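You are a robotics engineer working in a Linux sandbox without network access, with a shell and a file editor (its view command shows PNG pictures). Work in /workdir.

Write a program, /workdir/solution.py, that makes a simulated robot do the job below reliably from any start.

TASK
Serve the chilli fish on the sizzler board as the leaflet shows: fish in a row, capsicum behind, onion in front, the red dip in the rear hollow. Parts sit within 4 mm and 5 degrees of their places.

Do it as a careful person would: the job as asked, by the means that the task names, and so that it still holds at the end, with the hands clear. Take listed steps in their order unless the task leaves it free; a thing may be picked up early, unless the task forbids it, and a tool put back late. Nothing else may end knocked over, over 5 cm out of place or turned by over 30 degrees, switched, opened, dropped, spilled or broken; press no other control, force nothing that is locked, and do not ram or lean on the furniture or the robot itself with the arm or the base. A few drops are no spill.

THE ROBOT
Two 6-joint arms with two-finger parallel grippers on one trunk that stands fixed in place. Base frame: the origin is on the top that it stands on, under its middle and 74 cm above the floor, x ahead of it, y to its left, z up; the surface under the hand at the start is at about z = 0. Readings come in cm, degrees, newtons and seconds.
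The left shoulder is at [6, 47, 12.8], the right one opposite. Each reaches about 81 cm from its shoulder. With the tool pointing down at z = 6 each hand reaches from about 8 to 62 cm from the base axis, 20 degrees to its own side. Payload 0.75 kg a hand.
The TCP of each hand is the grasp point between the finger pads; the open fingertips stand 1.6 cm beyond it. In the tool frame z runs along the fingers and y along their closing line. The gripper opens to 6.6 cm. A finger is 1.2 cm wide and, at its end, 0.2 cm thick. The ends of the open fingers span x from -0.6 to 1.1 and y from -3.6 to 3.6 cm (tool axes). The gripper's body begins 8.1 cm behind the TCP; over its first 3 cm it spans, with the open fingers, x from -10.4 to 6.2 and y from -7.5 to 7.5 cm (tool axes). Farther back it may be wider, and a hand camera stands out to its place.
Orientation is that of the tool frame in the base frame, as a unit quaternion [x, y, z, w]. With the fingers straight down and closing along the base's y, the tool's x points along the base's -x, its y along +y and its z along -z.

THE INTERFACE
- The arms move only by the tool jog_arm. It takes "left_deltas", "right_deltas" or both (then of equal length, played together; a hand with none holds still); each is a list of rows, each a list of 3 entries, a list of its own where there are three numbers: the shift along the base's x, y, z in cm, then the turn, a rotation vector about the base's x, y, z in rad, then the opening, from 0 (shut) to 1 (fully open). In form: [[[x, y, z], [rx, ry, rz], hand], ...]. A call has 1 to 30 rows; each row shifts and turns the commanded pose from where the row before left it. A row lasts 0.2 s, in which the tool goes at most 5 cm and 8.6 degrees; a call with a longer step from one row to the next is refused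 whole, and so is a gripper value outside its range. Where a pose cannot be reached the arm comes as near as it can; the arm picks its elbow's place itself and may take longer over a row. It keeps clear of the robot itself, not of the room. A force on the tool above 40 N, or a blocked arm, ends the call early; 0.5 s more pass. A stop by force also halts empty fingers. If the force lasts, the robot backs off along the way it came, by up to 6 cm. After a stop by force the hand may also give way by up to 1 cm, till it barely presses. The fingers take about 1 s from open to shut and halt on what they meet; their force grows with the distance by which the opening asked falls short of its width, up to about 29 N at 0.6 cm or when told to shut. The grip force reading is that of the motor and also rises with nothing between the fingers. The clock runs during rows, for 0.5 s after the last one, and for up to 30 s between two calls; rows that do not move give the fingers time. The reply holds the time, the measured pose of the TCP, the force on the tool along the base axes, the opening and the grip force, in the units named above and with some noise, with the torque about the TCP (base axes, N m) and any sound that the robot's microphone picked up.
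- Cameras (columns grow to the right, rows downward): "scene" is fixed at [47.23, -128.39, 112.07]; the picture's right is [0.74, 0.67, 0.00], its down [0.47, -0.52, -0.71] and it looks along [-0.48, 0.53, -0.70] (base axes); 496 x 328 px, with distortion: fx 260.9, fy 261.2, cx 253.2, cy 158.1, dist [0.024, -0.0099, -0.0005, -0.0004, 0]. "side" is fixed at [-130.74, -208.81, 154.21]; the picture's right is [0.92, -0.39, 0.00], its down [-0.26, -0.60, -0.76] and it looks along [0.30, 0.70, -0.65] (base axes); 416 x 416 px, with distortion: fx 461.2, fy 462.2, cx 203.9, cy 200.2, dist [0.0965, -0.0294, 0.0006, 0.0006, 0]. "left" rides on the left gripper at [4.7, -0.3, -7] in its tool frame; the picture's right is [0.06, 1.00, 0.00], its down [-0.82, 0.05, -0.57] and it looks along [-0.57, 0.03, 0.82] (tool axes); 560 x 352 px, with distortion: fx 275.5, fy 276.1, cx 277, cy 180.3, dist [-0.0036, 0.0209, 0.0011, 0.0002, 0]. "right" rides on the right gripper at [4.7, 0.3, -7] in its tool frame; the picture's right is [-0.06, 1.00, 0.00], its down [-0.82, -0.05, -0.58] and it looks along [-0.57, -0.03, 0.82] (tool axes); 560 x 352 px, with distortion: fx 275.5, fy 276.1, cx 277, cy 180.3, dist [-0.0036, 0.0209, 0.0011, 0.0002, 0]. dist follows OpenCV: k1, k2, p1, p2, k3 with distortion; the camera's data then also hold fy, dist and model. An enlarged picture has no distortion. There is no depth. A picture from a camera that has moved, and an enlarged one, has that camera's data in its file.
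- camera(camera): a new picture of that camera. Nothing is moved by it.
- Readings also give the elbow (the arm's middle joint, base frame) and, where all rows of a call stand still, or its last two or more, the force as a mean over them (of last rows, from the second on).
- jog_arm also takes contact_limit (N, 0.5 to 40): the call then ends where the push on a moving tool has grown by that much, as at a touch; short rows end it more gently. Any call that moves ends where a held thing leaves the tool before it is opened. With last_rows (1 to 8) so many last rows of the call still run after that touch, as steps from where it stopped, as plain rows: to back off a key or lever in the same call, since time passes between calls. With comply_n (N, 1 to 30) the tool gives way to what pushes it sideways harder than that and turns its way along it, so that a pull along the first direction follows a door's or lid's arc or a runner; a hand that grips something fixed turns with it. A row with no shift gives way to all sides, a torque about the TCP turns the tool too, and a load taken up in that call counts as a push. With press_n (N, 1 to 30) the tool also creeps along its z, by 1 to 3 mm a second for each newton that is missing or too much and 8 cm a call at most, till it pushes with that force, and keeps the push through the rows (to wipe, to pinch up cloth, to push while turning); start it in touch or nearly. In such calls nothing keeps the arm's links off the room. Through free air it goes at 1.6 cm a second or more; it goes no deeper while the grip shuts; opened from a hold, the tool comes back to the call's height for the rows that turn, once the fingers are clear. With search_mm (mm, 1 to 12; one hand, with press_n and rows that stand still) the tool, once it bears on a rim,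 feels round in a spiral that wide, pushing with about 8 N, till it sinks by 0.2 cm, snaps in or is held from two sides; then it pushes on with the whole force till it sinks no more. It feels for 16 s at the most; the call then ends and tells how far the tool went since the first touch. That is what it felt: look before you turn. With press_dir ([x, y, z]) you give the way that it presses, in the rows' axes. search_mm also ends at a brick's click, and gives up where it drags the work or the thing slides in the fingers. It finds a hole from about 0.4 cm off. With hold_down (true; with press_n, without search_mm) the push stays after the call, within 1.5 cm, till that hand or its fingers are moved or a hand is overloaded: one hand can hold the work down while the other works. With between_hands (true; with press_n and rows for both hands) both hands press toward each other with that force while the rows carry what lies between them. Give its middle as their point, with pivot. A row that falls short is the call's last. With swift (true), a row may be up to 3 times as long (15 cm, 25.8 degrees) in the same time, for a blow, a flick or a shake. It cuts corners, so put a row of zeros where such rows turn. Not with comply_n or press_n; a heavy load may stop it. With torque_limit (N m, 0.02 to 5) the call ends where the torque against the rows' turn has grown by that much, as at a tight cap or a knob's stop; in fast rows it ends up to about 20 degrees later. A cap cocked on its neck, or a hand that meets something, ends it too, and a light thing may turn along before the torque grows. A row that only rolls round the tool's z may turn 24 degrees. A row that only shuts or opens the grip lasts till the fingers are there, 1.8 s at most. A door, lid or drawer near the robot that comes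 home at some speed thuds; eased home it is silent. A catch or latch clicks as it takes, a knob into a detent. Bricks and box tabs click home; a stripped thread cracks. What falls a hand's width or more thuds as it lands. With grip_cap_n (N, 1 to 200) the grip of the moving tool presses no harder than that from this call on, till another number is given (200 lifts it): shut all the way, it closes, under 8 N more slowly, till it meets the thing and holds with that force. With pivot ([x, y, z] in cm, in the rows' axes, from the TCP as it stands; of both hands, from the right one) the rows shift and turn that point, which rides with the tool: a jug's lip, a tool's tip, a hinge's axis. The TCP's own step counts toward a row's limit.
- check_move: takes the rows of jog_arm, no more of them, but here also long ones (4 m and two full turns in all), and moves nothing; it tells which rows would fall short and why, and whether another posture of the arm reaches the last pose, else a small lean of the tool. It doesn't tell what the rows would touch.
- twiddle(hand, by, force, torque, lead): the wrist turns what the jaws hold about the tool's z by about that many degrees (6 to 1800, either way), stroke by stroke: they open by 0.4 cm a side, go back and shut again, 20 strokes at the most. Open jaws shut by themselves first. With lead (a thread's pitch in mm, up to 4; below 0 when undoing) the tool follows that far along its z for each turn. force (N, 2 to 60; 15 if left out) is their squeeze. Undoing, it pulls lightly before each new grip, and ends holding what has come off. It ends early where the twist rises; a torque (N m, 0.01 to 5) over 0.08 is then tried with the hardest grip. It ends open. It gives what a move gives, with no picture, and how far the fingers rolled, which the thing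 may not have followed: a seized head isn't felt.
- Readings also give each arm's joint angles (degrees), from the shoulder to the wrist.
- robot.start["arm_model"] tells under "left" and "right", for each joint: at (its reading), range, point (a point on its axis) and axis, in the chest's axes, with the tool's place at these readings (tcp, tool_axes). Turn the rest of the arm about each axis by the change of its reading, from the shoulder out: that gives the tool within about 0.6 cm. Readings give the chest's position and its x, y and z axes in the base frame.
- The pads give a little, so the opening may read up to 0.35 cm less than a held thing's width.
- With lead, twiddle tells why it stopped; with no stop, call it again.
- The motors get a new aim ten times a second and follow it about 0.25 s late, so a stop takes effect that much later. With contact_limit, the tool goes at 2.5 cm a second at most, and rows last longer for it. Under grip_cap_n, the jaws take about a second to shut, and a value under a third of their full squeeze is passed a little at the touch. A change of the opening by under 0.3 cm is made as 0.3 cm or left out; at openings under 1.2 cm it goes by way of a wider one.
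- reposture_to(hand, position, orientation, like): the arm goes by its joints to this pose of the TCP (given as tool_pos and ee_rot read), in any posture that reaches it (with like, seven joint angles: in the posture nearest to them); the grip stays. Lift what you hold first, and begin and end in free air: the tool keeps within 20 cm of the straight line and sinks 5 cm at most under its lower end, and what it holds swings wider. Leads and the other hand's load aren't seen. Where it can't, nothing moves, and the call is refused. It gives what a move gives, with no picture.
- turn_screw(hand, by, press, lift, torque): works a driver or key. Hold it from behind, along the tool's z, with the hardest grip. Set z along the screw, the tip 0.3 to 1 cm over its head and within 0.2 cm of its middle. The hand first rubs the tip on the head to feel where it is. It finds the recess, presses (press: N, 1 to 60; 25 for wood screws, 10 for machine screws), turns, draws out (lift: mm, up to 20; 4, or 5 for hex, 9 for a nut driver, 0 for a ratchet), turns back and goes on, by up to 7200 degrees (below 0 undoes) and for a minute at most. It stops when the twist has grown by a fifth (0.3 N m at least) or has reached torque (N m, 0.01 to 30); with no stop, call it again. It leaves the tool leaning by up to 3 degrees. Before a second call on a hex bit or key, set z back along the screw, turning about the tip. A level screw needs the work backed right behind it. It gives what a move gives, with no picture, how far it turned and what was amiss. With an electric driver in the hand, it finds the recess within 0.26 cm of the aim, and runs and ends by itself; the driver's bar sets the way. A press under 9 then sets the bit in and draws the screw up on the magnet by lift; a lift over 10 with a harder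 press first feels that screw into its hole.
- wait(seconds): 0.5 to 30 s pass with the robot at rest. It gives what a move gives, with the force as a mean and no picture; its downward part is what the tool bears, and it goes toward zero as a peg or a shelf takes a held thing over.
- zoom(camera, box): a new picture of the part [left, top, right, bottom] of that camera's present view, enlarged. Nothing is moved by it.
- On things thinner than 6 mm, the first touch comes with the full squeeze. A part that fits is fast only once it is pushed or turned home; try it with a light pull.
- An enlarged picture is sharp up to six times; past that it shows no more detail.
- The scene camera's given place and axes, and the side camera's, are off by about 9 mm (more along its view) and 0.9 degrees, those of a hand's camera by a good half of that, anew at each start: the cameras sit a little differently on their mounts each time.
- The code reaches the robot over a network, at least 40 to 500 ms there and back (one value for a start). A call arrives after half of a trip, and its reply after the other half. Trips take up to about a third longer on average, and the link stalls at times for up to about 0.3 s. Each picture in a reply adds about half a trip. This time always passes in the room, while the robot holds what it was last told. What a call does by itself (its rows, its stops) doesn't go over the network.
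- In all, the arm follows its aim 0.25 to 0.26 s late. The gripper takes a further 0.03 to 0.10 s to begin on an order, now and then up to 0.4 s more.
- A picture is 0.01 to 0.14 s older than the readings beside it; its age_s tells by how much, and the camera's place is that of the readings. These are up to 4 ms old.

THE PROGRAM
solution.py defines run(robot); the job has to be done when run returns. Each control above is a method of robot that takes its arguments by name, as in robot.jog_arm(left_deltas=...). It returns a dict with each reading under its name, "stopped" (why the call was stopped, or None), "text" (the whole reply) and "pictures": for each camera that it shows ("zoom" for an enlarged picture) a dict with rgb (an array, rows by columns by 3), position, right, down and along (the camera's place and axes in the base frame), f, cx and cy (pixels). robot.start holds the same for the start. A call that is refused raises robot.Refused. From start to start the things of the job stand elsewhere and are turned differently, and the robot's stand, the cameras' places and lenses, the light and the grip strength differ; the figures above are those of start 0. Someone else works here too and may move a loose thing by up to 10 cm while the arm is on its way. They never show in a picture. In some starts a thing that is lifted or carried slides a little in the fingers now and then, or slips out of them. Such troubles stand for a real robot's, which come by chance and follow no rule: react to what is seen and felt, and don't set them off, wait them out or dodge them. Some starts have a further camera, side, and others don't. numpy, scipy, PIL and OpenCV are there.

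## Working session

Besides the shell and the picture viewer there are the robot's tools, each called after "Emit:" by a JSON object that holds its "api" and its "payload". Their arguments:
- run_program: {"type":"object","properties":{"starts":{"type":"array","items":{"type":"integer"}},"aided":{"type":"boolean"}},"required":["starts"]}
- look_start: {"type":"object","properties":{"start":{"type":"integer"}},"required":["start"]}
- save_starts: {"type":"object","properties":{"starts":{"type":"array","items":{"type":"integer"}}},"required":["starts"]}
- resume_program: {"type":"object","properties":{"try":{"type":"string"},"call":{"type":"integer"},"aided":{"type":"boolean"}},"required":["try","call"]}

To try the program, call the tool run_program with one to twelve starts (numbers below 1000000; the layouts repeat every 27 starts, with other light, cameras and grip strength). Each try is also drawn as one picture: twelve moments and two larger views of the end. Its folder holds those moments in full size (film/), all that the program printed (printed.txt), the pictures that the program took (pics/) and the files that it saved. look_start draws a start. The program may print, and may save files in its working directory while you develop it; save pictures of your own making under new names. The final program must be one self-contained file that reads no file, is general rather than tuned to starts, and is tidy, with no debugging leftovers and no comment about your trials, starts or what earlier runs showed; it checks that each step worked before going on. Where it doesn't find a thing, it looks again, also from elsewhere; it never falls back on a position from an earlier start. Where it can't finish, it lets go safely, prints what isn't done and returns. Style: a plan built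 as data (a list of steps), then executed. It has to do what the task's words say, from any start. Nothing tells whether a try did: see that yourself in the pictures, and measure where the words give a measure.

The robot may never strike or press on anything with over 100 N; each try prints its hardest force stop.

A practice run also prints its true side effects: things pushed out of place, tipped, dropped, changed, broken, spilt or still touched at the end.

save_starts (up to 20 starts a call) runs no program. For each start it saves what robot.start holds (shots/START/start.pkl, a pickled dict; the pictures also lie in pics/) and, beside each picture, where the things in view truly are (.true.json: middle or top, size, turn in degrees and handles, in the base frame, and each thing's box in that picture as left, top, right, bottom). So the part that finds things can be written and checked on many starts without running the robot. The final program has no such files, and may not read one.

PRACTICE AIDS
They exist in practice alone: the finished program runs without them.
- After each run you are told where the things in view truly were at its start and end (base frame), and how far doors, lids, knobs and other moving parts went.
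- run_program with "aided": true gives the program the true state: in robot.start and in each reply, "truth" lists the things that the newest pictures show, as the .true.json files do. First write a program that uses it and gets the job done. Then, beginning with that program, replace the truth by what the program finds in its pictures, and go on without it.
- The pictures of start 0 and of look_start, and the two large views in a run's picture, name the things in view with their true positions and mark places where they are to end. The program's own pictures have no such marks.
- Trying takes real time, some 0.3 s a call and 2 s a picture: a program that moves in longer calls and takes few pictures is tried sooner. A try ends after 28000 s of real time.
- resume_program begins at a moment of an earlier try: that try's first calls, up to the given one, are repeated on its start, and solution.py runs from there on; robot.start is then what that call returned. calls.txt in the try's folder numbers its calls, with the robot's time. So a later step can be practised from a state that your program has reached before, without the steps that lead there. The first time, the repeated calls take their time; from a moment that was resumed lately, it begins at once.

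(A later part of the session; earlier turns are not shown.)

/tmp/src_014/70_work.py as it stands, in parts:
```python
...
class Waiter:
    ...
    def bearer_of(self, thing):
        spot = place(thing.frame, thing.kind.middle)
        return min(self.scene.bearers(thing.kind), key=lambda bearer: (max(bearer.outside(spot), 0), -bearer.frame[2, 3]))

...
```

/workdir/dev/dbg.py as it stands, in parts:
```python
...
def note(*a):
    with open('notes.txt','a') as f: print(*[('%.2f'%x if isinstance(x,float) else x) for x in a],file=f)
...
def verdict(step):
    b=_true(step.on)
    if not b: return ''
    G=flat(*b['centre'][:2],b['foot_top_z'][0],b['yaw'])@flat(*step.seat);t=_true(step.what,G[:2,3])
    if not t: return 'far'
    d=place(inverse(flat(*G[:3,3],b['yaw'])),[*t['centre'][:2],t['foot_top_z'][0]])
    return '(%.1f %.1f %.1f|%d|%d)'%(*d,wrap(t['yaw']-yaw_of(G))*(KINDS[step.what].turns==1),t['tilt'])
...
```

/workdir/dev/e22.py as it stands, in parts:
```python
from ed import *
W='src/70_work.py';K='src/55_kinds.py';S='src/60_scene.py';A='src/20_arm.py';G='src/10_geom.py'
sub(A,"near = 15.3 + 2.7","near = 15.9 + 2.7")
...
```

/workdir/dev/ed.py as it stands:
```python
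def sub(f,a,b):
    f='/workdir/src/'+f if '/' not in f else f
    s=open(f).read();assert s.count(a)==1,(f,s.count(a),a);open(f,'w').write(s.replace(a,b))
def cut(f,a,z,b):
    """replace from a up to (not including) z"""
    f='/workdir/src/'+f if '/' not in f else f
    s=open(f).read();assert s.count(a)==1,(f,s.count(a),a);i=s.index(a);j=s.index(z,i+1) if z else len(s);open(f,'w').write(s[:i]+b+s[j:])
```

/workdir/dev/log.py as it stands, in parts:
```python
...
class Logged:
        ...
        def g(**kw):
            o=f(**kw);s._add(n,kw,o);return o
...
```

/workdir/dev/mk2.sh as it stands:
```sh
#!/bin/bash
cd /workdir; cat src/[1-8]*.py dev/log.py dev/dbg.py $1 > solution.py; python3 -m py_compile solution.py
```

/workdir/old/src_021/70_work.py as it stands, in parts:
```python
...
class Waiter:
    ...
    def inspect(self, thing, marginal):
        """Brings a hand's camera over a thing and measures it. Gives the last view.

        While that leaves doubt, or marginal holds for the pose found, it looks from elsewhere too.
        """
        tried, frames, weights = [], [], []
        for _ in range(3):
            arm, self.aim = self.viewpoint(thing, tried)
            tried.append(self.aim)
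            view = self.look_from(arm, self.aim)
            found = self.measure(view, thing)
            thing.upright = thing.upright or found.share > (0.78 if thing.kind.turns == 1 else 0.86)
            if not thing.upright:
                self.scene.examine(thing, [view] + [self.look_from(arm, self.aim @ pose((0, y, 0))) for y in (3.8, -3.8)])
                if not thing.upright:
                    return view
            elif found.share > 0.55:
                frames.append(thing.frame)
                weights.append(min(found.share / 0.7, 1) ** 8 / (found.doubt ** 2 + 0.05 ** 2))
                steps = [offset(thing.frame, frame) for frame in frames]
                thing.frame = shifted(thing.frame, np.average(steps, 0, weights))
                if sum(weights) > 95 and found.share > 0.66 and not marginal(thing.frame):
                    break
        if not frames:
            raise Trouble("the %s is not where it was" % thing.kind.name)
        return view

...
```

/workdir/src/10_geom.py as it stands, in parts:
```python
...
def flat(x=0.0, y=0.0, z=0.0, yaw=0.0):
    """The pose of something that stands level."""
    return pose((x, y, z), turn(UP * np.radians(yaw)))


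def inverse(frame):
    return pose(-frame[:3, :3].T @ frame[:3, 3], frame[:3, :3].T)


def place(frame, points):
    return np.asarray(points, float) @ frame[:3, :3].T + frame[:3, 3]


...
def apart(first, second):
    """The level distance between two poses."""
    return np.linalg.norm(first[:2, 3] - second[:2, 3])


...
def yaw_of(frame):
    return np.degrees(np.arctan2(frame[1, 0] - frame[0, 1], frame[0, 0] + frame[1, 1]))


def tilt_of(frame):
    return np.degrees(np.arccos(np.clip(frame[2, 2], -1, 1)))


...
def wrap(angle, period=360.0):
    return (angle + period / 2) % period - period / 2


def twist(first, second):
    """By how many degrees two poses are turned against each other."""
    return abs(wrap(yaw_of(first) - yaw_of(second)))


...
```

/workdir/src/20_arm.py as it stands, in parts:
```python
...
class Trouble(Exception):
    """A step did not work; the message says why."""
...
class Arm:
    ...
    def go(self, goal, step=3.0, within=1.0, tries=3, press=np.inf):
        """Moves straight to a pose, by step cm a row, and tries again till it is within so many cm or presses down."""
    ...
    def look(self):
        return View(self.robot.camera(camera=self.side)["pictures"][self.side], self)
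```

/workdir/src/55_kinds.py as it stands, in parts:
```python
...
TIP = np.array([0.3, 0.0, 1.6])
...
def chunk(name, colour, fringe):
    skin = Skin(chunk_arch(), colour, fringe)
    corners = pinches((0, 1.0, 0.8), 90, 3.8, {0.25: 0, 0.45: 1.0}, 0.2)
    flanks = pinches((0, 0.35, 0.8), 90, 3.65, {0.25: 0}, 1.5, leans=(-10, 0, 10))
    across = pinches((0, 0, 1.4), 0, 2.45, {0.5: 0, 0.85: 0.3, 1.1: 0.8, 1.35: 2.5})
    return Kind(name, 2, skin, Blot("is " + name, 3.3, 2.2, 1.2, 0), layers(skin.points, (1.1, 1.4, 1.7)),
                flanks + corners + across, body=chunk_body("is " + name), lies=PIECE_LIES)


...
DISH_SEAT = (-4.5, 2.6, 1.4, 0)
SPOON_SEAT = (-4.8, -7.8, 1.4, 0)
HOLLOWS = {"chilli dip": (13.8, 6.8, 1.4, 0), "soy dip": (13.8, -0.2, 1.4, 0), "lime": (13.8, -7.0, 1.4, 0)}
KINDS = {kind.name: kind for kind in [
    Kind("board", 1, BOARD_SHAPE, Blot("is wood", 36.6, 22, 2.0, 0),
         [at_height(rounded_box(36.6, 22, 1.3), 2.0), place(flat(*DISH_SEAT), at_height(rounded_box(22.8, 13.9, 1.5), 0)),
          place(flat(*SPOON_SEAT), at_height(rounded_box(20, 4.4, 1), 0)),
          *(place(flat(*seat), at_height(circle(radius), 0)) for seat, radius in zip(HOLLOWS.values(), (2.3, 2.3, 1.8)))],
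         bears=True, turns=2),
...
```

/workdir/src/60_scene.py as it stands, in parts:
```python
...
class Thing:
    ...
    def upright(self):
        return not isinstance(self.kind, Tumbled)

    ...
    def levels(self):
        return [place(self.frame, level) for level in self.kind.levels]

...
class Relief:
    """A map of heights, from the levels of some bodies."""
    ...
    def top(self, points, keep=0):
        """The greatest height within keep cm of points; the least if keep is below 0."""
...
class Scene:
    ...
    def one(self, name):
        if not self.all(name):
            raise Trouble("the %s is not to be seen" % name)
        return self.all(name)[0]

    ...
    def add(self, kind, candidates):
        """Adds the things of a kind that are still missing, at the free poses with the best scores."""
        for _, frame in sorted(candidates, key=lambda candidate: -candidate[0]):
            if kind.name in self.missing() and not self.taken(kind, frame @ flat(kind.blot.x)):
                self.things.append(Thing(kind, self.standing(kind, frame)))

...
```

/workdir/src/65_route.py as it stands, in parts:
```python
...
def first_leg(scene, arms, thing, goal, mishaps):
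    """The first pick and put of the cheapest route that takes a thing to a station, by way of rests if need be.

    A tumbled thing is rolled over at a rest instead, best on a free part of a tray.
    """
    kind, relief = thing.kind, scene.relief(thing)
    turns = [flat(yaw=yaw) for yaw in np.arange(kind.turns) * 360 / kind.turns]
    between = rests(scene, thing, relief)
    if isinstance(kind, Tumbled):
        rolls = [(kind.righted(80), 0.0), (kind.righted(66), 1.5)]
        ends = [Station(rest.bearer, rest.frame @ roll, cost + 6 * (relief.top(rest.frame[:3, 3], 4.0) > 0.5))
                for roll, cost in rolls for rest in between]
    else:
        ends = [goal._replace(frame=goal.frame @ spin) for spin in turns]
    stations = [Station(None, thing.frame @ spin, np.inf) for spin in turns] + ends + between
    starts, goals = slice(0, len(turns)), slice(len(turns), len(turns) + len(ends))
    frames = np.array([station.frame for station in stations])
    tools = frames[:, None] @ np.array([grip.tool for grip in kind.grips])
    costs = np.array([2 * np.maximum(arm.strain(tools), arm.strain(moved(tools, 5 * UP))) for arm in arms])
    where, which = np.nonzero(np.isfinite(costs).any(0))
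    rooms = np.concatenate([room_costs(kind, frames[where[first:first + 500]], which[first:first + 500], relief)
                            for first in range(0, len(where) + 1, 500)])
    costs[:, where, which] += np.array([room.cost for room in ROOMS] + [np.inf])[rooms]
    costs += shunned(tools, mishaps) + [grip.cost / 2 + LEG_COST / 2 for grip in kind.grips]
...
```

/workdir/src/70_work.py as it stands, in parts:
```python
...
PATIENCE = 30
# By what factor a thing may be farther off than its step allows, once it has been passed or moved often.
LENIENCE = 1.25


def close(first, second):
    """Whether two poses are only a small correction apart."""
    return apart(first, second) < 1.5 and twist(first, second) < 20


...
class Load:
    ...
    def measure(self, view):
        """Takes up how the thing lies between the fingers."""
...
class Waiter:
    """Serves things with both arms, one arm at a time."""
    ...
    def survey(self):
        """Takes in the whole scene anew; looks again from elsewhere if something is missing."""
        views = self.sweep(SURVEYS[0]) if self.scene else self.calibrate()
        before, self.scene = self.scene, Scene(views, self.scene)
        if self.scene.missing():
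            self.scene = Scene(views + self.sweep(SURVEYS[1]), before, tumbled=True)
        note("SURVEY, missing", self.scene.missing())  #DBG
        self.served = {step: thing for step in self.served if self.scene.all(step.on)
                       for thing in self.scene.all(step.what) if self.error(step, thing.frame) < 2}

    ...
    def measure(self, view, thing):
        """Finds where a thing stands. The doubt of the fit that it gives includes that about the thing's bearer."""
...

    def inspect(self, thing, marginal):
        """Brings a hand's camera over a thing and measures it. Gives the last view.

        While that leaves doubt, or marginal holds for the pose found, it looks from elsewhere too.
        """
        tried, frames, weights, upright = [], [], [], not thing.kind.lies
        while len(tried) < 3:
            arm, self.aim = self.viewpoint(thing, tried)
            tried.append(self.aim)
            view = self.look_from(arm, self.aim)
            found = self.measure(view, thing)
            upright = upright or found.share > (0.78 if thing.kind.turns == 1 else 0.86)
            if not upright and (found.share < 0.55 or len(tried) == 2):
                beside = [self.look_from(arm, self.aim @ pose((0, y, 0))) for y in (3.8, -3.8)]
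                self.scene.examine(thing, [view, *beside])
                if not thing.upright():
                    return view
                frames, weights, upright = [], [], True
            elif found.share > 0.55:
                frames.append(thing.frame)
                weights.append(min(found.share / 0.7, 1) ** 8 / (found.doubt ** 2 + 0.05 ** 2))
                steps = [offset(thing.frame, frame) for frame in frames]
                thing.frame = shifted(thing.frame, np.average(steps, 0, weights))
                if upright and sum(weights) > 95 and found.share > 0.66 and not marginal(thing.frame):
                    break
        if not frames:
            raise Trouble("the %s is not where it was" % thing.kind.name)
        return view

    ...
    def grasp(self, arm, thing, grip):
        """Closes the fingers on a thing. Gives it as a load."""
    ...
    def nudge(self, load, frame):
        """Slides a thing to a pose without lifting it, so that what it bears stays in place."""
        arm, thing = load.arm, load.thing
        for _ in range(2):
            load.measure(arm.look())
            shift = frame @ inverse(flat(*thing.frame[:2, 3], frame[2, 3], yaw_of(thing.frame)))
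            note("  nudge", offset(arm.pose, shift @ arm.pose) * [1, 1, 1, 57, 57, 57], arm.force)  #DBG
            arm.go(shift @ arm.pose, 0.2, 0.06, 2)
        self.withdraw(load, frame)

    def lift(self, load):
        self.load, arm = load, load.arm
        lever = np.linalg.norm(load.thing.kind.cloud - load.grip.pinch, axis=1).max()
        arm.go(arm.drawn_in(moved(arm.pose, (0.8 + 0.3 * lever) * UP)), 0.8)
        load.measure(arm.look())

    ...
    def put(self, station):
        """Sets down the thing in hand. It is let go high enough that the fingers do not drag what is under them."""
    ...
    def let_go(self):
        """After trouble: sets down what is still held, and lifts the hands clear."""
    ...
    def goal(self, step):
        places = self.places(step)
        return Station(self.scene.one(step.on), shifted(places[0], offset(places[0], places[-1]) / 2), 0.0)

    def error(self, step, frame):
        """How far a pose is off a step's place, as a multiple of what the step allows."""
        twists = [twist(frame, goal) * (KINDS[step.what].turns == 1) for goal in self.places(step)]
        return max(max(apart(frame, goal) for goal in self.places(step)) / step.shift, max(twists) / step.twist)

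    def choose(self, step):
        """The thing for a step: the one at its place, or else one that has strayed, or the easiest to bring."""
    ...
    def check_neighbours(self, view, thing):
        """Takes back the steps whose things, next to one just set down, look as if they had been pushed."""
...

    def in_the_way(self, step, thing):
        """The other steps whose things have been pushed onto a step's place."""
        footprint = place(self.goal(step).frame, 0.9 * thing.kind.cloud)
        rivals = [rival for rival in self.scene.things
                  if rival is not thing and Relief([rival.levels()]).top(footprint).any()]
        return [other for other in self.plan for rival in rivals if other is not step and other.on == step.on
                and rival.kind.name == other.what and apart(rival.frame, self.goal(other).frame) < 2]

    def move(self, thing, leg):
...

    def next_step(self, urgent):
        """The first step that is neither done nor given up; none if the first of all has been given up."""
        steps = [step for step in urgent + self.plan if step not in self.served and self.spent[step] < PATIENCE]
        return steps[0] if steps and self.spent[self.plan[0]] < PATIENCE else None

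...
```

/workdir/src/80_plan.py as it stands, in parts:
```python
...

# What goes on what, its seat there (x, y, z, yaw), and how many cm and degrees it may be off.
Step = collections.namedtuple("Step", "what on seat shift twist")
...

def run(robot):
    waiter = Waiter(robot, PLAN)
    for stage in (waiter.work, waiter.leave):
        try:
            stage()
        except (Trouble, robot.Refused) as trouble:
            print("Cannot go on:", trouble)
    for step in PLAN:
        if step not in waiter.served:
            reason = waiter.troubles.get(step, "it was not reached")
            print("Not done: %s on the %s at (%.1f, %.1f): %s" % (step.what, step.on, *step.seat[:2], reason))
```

```bash
cd /workdir && ls dev/e*.py | tail -3 && cat dev/ed.py && cat > dev/e90.py <<'EOF'
from ed import *
W='src/70_work.py'
sub(W,'''# By what factor a thing may be farther off than its step allows, once it has been passed or moved often.
LENIENCE = 1.25
''','')
sub(W,'if self.error(step, thing.frame) < 2}','if self.error(step, thing.frame) < 1.6 * step.lenience}')
sub(W,'''        for _ in range(2):
            load.measure(arm.look())
            shift = frame @ inverse(flat(*thing.frame[:2, 3], frame[2, 3], yaw_of(thing.frame)))
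''','''        for _ in range(3):
            load.measure(arm.look())
            if apart(thing.frame, frame) < 0.06 and twist(thing.frame, frame) < 0.4:
                break
            shift = frame @ inverse(flat(*thing.frame[:2, 3], frame[2, 3], yaw_of(thing.frame)))
''')
cut(W,'    def in_the_way(self','    def next_step(','''    def move(self, thing, station):
        """Takes a thing one leg of the way to a station, or with none to a rest. Gives that leg."""
        leg = first_leg(self.scene, self.arms, thing, station, self.mishaps)
        if np.isinf(leg.cost):
            raise Trouble("there is no way to move the %s" % thing.kind.name)
        note("LEG", leg.arm.side, leg.grip.pinch, leg.grip.width, "tip %.2f lean %d" % (place(leg.grip.tool, TIP)[2], np.degrees(np.arcsin(leg.grip.tool[2, 0]))), "cost %.1f" % leg.cost, leg.start[:2, 3], "->", leg.end.frame[:3, 3], "%d" % yaw_of(leg.end.frame), "tilt %d" % tilt_of(leg.end.frame))  #DBG
        thing.frame = leg.start
        load = self.grasp(leg.arm, thing, leg.grip)
        if thing.kind.bears and close(leg.start, leg.end.frame):
            self.nudge(load, leg.end.frame)
        else:
            self.lift(load)
            self.put(leg.end)
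        return leg

    def make_way(self, thing, station):
        """Takes to a rest whatever has strayed onto the place where a thing is to go."""
        footprint = place(station.frame, 0.9 * thing.kind.cloud)

        def in_the_way(other):
            return self.scene.bearer_of(other) is station.bearer and Relief([other.levels()]).top(footprint).any()

        for other in self.scene.things:
            if other is not thing and not other.kind.bears and in_the_way(other):
                self.inspect(other)
                if in_the_way(other):
                    note("IN THE WAY", other.kind.name)  #DBG
                    self.served = {step: served for step, served in self.served.items() if served is not other}
                    self.move(other, None)

    def serve(self, step):
        """Brings a thing to its place and checks it there. The more often it has been moved, the more is let pass."""
        thing = self.choose(step)
        for moves in itertools.count():
            limit = step.lenience if step in self.passed and not moves else np.interp(moves, (2, 6), (1, step.lenience))
            view = self.inspect(thing, lambda frame: min(limit, 1.05) < self.error(step, frame) < limit + 0.5)
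            note("CHECK", step.what, moves, "%.2f %.1f" % (apart(thing.frame, self.goal(step).frame), wrap(yaw_of(thing.frame) - yaw_of(self.goal(step).frame))), "t=%d" % max(arm.reply["t"] for arm in self.arms), verdict(step))  #DBG
            if thing.upright() and self.error(step, thing.frame) < limit:
                self.served[step] = thing
                self.passed.add(step)
                self.spent[step] = min(self.spent[step], PATIENCE - 6)
                if moves:
                    self.check_neighbours(view, thing)
                return
            self.spent[step] += 1
            if self.spent[step] > PATIENCE:
                raise Trouble("the %s cannot be brought to its place" % step.what)
            self.make_way(thing, self.goal(step))
            leg = self.move(thing, self.goal(step))
            if thing.kind.bears and not close(leg.start, leg.end.frame):
                self.survey()
                thing = self.choose(step)

''')
sub(W,'def inspect(self, thing, marginal):','def inspect(self, thing, marginal=lambda frame: False):')
R='src/65_route.py'
sub(R,'''    A tumbled thing is rolled over at a rest instead, best on a free part of a tray.
''','''    Without a goal the route ends at any rest. A tumbled thing is rolled over at one, best on a free part of a tray.
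''')
sub(R,'''    else:
        ends = [goal._replace(frame=goal.frame @ spin) for spin in turns]
''','''    else:
        ends = [goal._replace(frame=goal.frame @ spin) for spin in turns] if goal else between
''')
P='src/80_plan.py'
cut(P,'# What goes on what','def run(','''# What goes on what, its seat there (x, y, z, yaw), how many cm and degrees it may be off, and by what factor
# these grow once it has been passed or moved often.
Step = collections.namedtuple("Step", "what on seat shift twist lenience")

PLAN = [
    Step("dish", "board", DISH_SEAT, 0.17, 0.9, 1.7),
    *(Step("fish", "dish", (4.1 * slot, 0, 0.5, 90), 0.275, 3.0, 1.25) for slot in range(-2, 3)),
    *(Step("capsicum", "dish", (x, 4.1, 0.5, 0), 0.275, 3.0, 1.25) for x in (-4.5, 4.5)),
    *(Step("onion", "dish", (x, -4.1, 0.5, 0), 0.275, 3.0, 1.25) for x in (-4.5, 4.5)),
    *(Step(dip, "board", HOLLOWS[dip], 0.25, 3.0, 1.25) for dip in ("soy dip", "chilli dip")),
    Step("spoon", "board", SPOON_SEAT, 0.25, 2.5, 1.25),
    Step("lime", "board", HOLLOWS["lime"], 0.25, 3.0, 1.25),
]


''')
K='src/55_kinds.py'
sub(K,'{0.25: 0, 0.45: 1.0}, 0.2)','{0.25: 0, 0.45: 1.0}, 1.2)')
sub(K,'{0.25: 0}, 1.5, leans=(-10, 0, 10))','{0.25: 0}, 0.2, leans=(-10, 0, 10))')
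EOF
python3 dev/e90.py && grep -n "LENIENCE\|copy\." src/*.py; sed -n '/def move(self/,/def next_step/p' src/70_work.py | head -20
```

```text
dev/e6.py
dev/ed.py
dev/exp.py
def sub(f,a,b):
    f='/workdir/src/'+f if '/' not in f else f
    s=open(f).read();assert s.count(a)==1,(f,s.count(a),a);open(f,'w').write(s.replace(a,b))
def cut(f,a,z,b):
    """replace from a up to (not including) z"""
    f='/workdir/src/'+f if '/' not in f else f
    s=open(f).read();assert s.count(a)==1,(f,s.count(a),a);i=s.index(a);j=s.index(z,i+1) if z else len(s);open(f,'w').write(s[:i]+b+s[j:])
src/50_calib.py:18:    view, nothing = copy.copy(views[0]), np.zeros(dark.shape, np.uint8)
    def move(self, thing, station):
        """Takes a thing one leg of the way to a station, or with none to a rest. Gives that leg."""
        leg = first_leg(self.scene, self.arms, thing, station, self.mishaps)
        if np.isinf(leg.cost):
            raise Trouble("there is no way to move the %s" % thing.kind.name)
        note("LEG", leg.arm.side, leg.grip.pinch, leg.grip.width, "tip %.2f lean %d" % (place(leg.grip.tool, TIP)[2], np.degrees(np.arcsin(leg.grip.tool[2, 0]))), "cost %.1f" % leg.cost, leg.start[:2, 3], "->", leg.end.frame[:3, 3], "%d" % yaw_of(leg.end.frame), "tilt %d" % tilt_of(leg.end.frame))  #DBG
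        thing.frame = leg.start
        load = self.grasp(leg.arm, thing, leg.grip)
        if thing.kind.bears and close(leg.start, leg.end.frame):
            self.nudge(load, leg.end.frame)
        else:
            self.lift(load)
            self.put(leg.end)
        return leg

    def make_way(self, thing, station):
        """Takes to a rest whatever has strayed onto the place where a thing is to go."""
        footprint = place(station.frame, 0.9 * thing.kind.cloud)

        def in_the_way(other):
```

```bash
cd /workdir && cat > dev/e91.py <<'EOF'
from ed import *
W='src/70_work.py'
sub(W,'''    def make_way(self, thing, station):
        """Takes to a rest whatever has strayed onto the place where a thing is to go."""
        footprint = place(station.frame, 0.9 * thing.kind.cloud)

        def in_the_way(other):
            return self.scene.bearer_of(other) is station.bearer and Relief([other.levels()]).top(footprint).any()
''','''    def make_way(self, step, thing):
        """Takes to a rest whatever has strayed onto the place where a step's thing is to go."""
        goal = self.goal(step)
        footprint = place(goal.frame, 0.9 * KINDS[step.what].cloud)

        def in_the_way(other):
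            return self.scene.bearer_of(other) is goal.bearer and Relief([other.levels()]).top(footprint).any()
''')
sub(W,'self.make_way(thing, self.goal(step))','self.make_way(step, thing)')
sub(W,'''{step: served for step, served in self.served.items() if served is not other}''','''{done: served for done, served in self.served.items() if served is not other}''')
EOF
python3 dev/e91.py
cat > dev/x11.py <<'EOF'
_gt=Waiter.go_through;ROUNDS=[]
def _spoil(w,step,off):
    thing=w.served[step];w.inspect(thing);g=w.goal(step);g=g._replace(frame=g.frame@flat(*off))
    note('SPOIL',step.what,off);w.move(thing,g)
def _g2(w):
    ROUNDS.append(1)
    if len(ROUNDS)==2:
        k=int(round(w.scene.one('board').frame[0,3]*100))
        try:
            if k%4==1: _spoil(w,PLAN[3],(2.6,0,0,0));_spoil(w,PLAN[4],(0,1.4,0,0))
        except Trouble as t: note('SPOIL FAILED',t);w.let_go();w.survey()
    _gt(w)
Waiter.go_through=_g2
EOF
dev/mk2.sh dev/x11.py; cat dev/c8.py; timeout 500 python3 dev/c8.py 0 9 2>&1 | tail -40
```

```text
from lib import *
import lib
from b2 import things
log=load('runs/013_start7');arms=list(mkarms(log).values())
def scene_of(n):
    S=Scene.__new__(Scene);S.things=[];T=things(n)
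    for k in KINDS.values():
        for t in T:
            if k.name in t['name']: S.things.append(Thing(k,tpose(t,True)))
    D=S.one('dish');S.things.append(Thing(KINDS['tray'],D.frame@flat(0,-3.7,-.4,-90)))
    S.fixtures=[S.leaflet_levels()];return S
if __name__=='__main__':
  for n in map(int,sys.argv[1:]):
    S=scene_of(n);done=[];s='';t0=time.time()
    for st in PLAN:
        b=S.one(st.on);G=Station(b,b.frame@flat(*st.seat),0.)
        L=[t for t in S.all(st.what) if t not in done]
        if not L: s+=' |none';continue
        t=min(L,key=lambda t:first_leg(S,arms,t,G,[]).cost) if len(L)>1 else L[0]
        s+=' |'+st.what[:3]
        for k in range(4):
            g=first_leg(S,arms,t,G,[])
            if np.isinf(g.cost): s+=' FAIL';break
            if k==0: s+='%.0f'%g.cost
            s+=' %s%d%s'%(g.arm.side[0],round(tilt_of(g.grip.tool@pose(rotation=DOWN))),'' if g.end.bearer is b and apart(g.end.frame,G.frame)<.1 else '>'+g.end.bearer.kind.name[0])
            t.frame=g.end.frame
            if apart(t.frame,G.frame)<.1: break
        t.frame=G.frame;done.append(t)
    print(n,'%.0fs'%(time.time()-t0),s,flush=True)
0 42s  |dis6 l19 |fis8 l30 |fis11 r10>b l0 |fis11 r10>b l0 |fis11 r10>b l0 |fis11 r10>b l0 |cap11 r10>b l0 |cap11 r10>b l0 |oni11 r10>b l0 |oni11 r10>b l0 |soy5 l10 |chi6 l20 |spo11 r30 |lim5 l0
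9 47s  |dis8 l21 |fis11 r0>b l10 |fis11 r0>b l10 |fis8 r30 |fis7 r20 |fis6 r10 |cap11 r0>b l10 |none |oni11 r0>b l10 |oni7 r10 |soy8 l30 |chi11 l20>b r0 |spo16 r10 |lim7 l20
```

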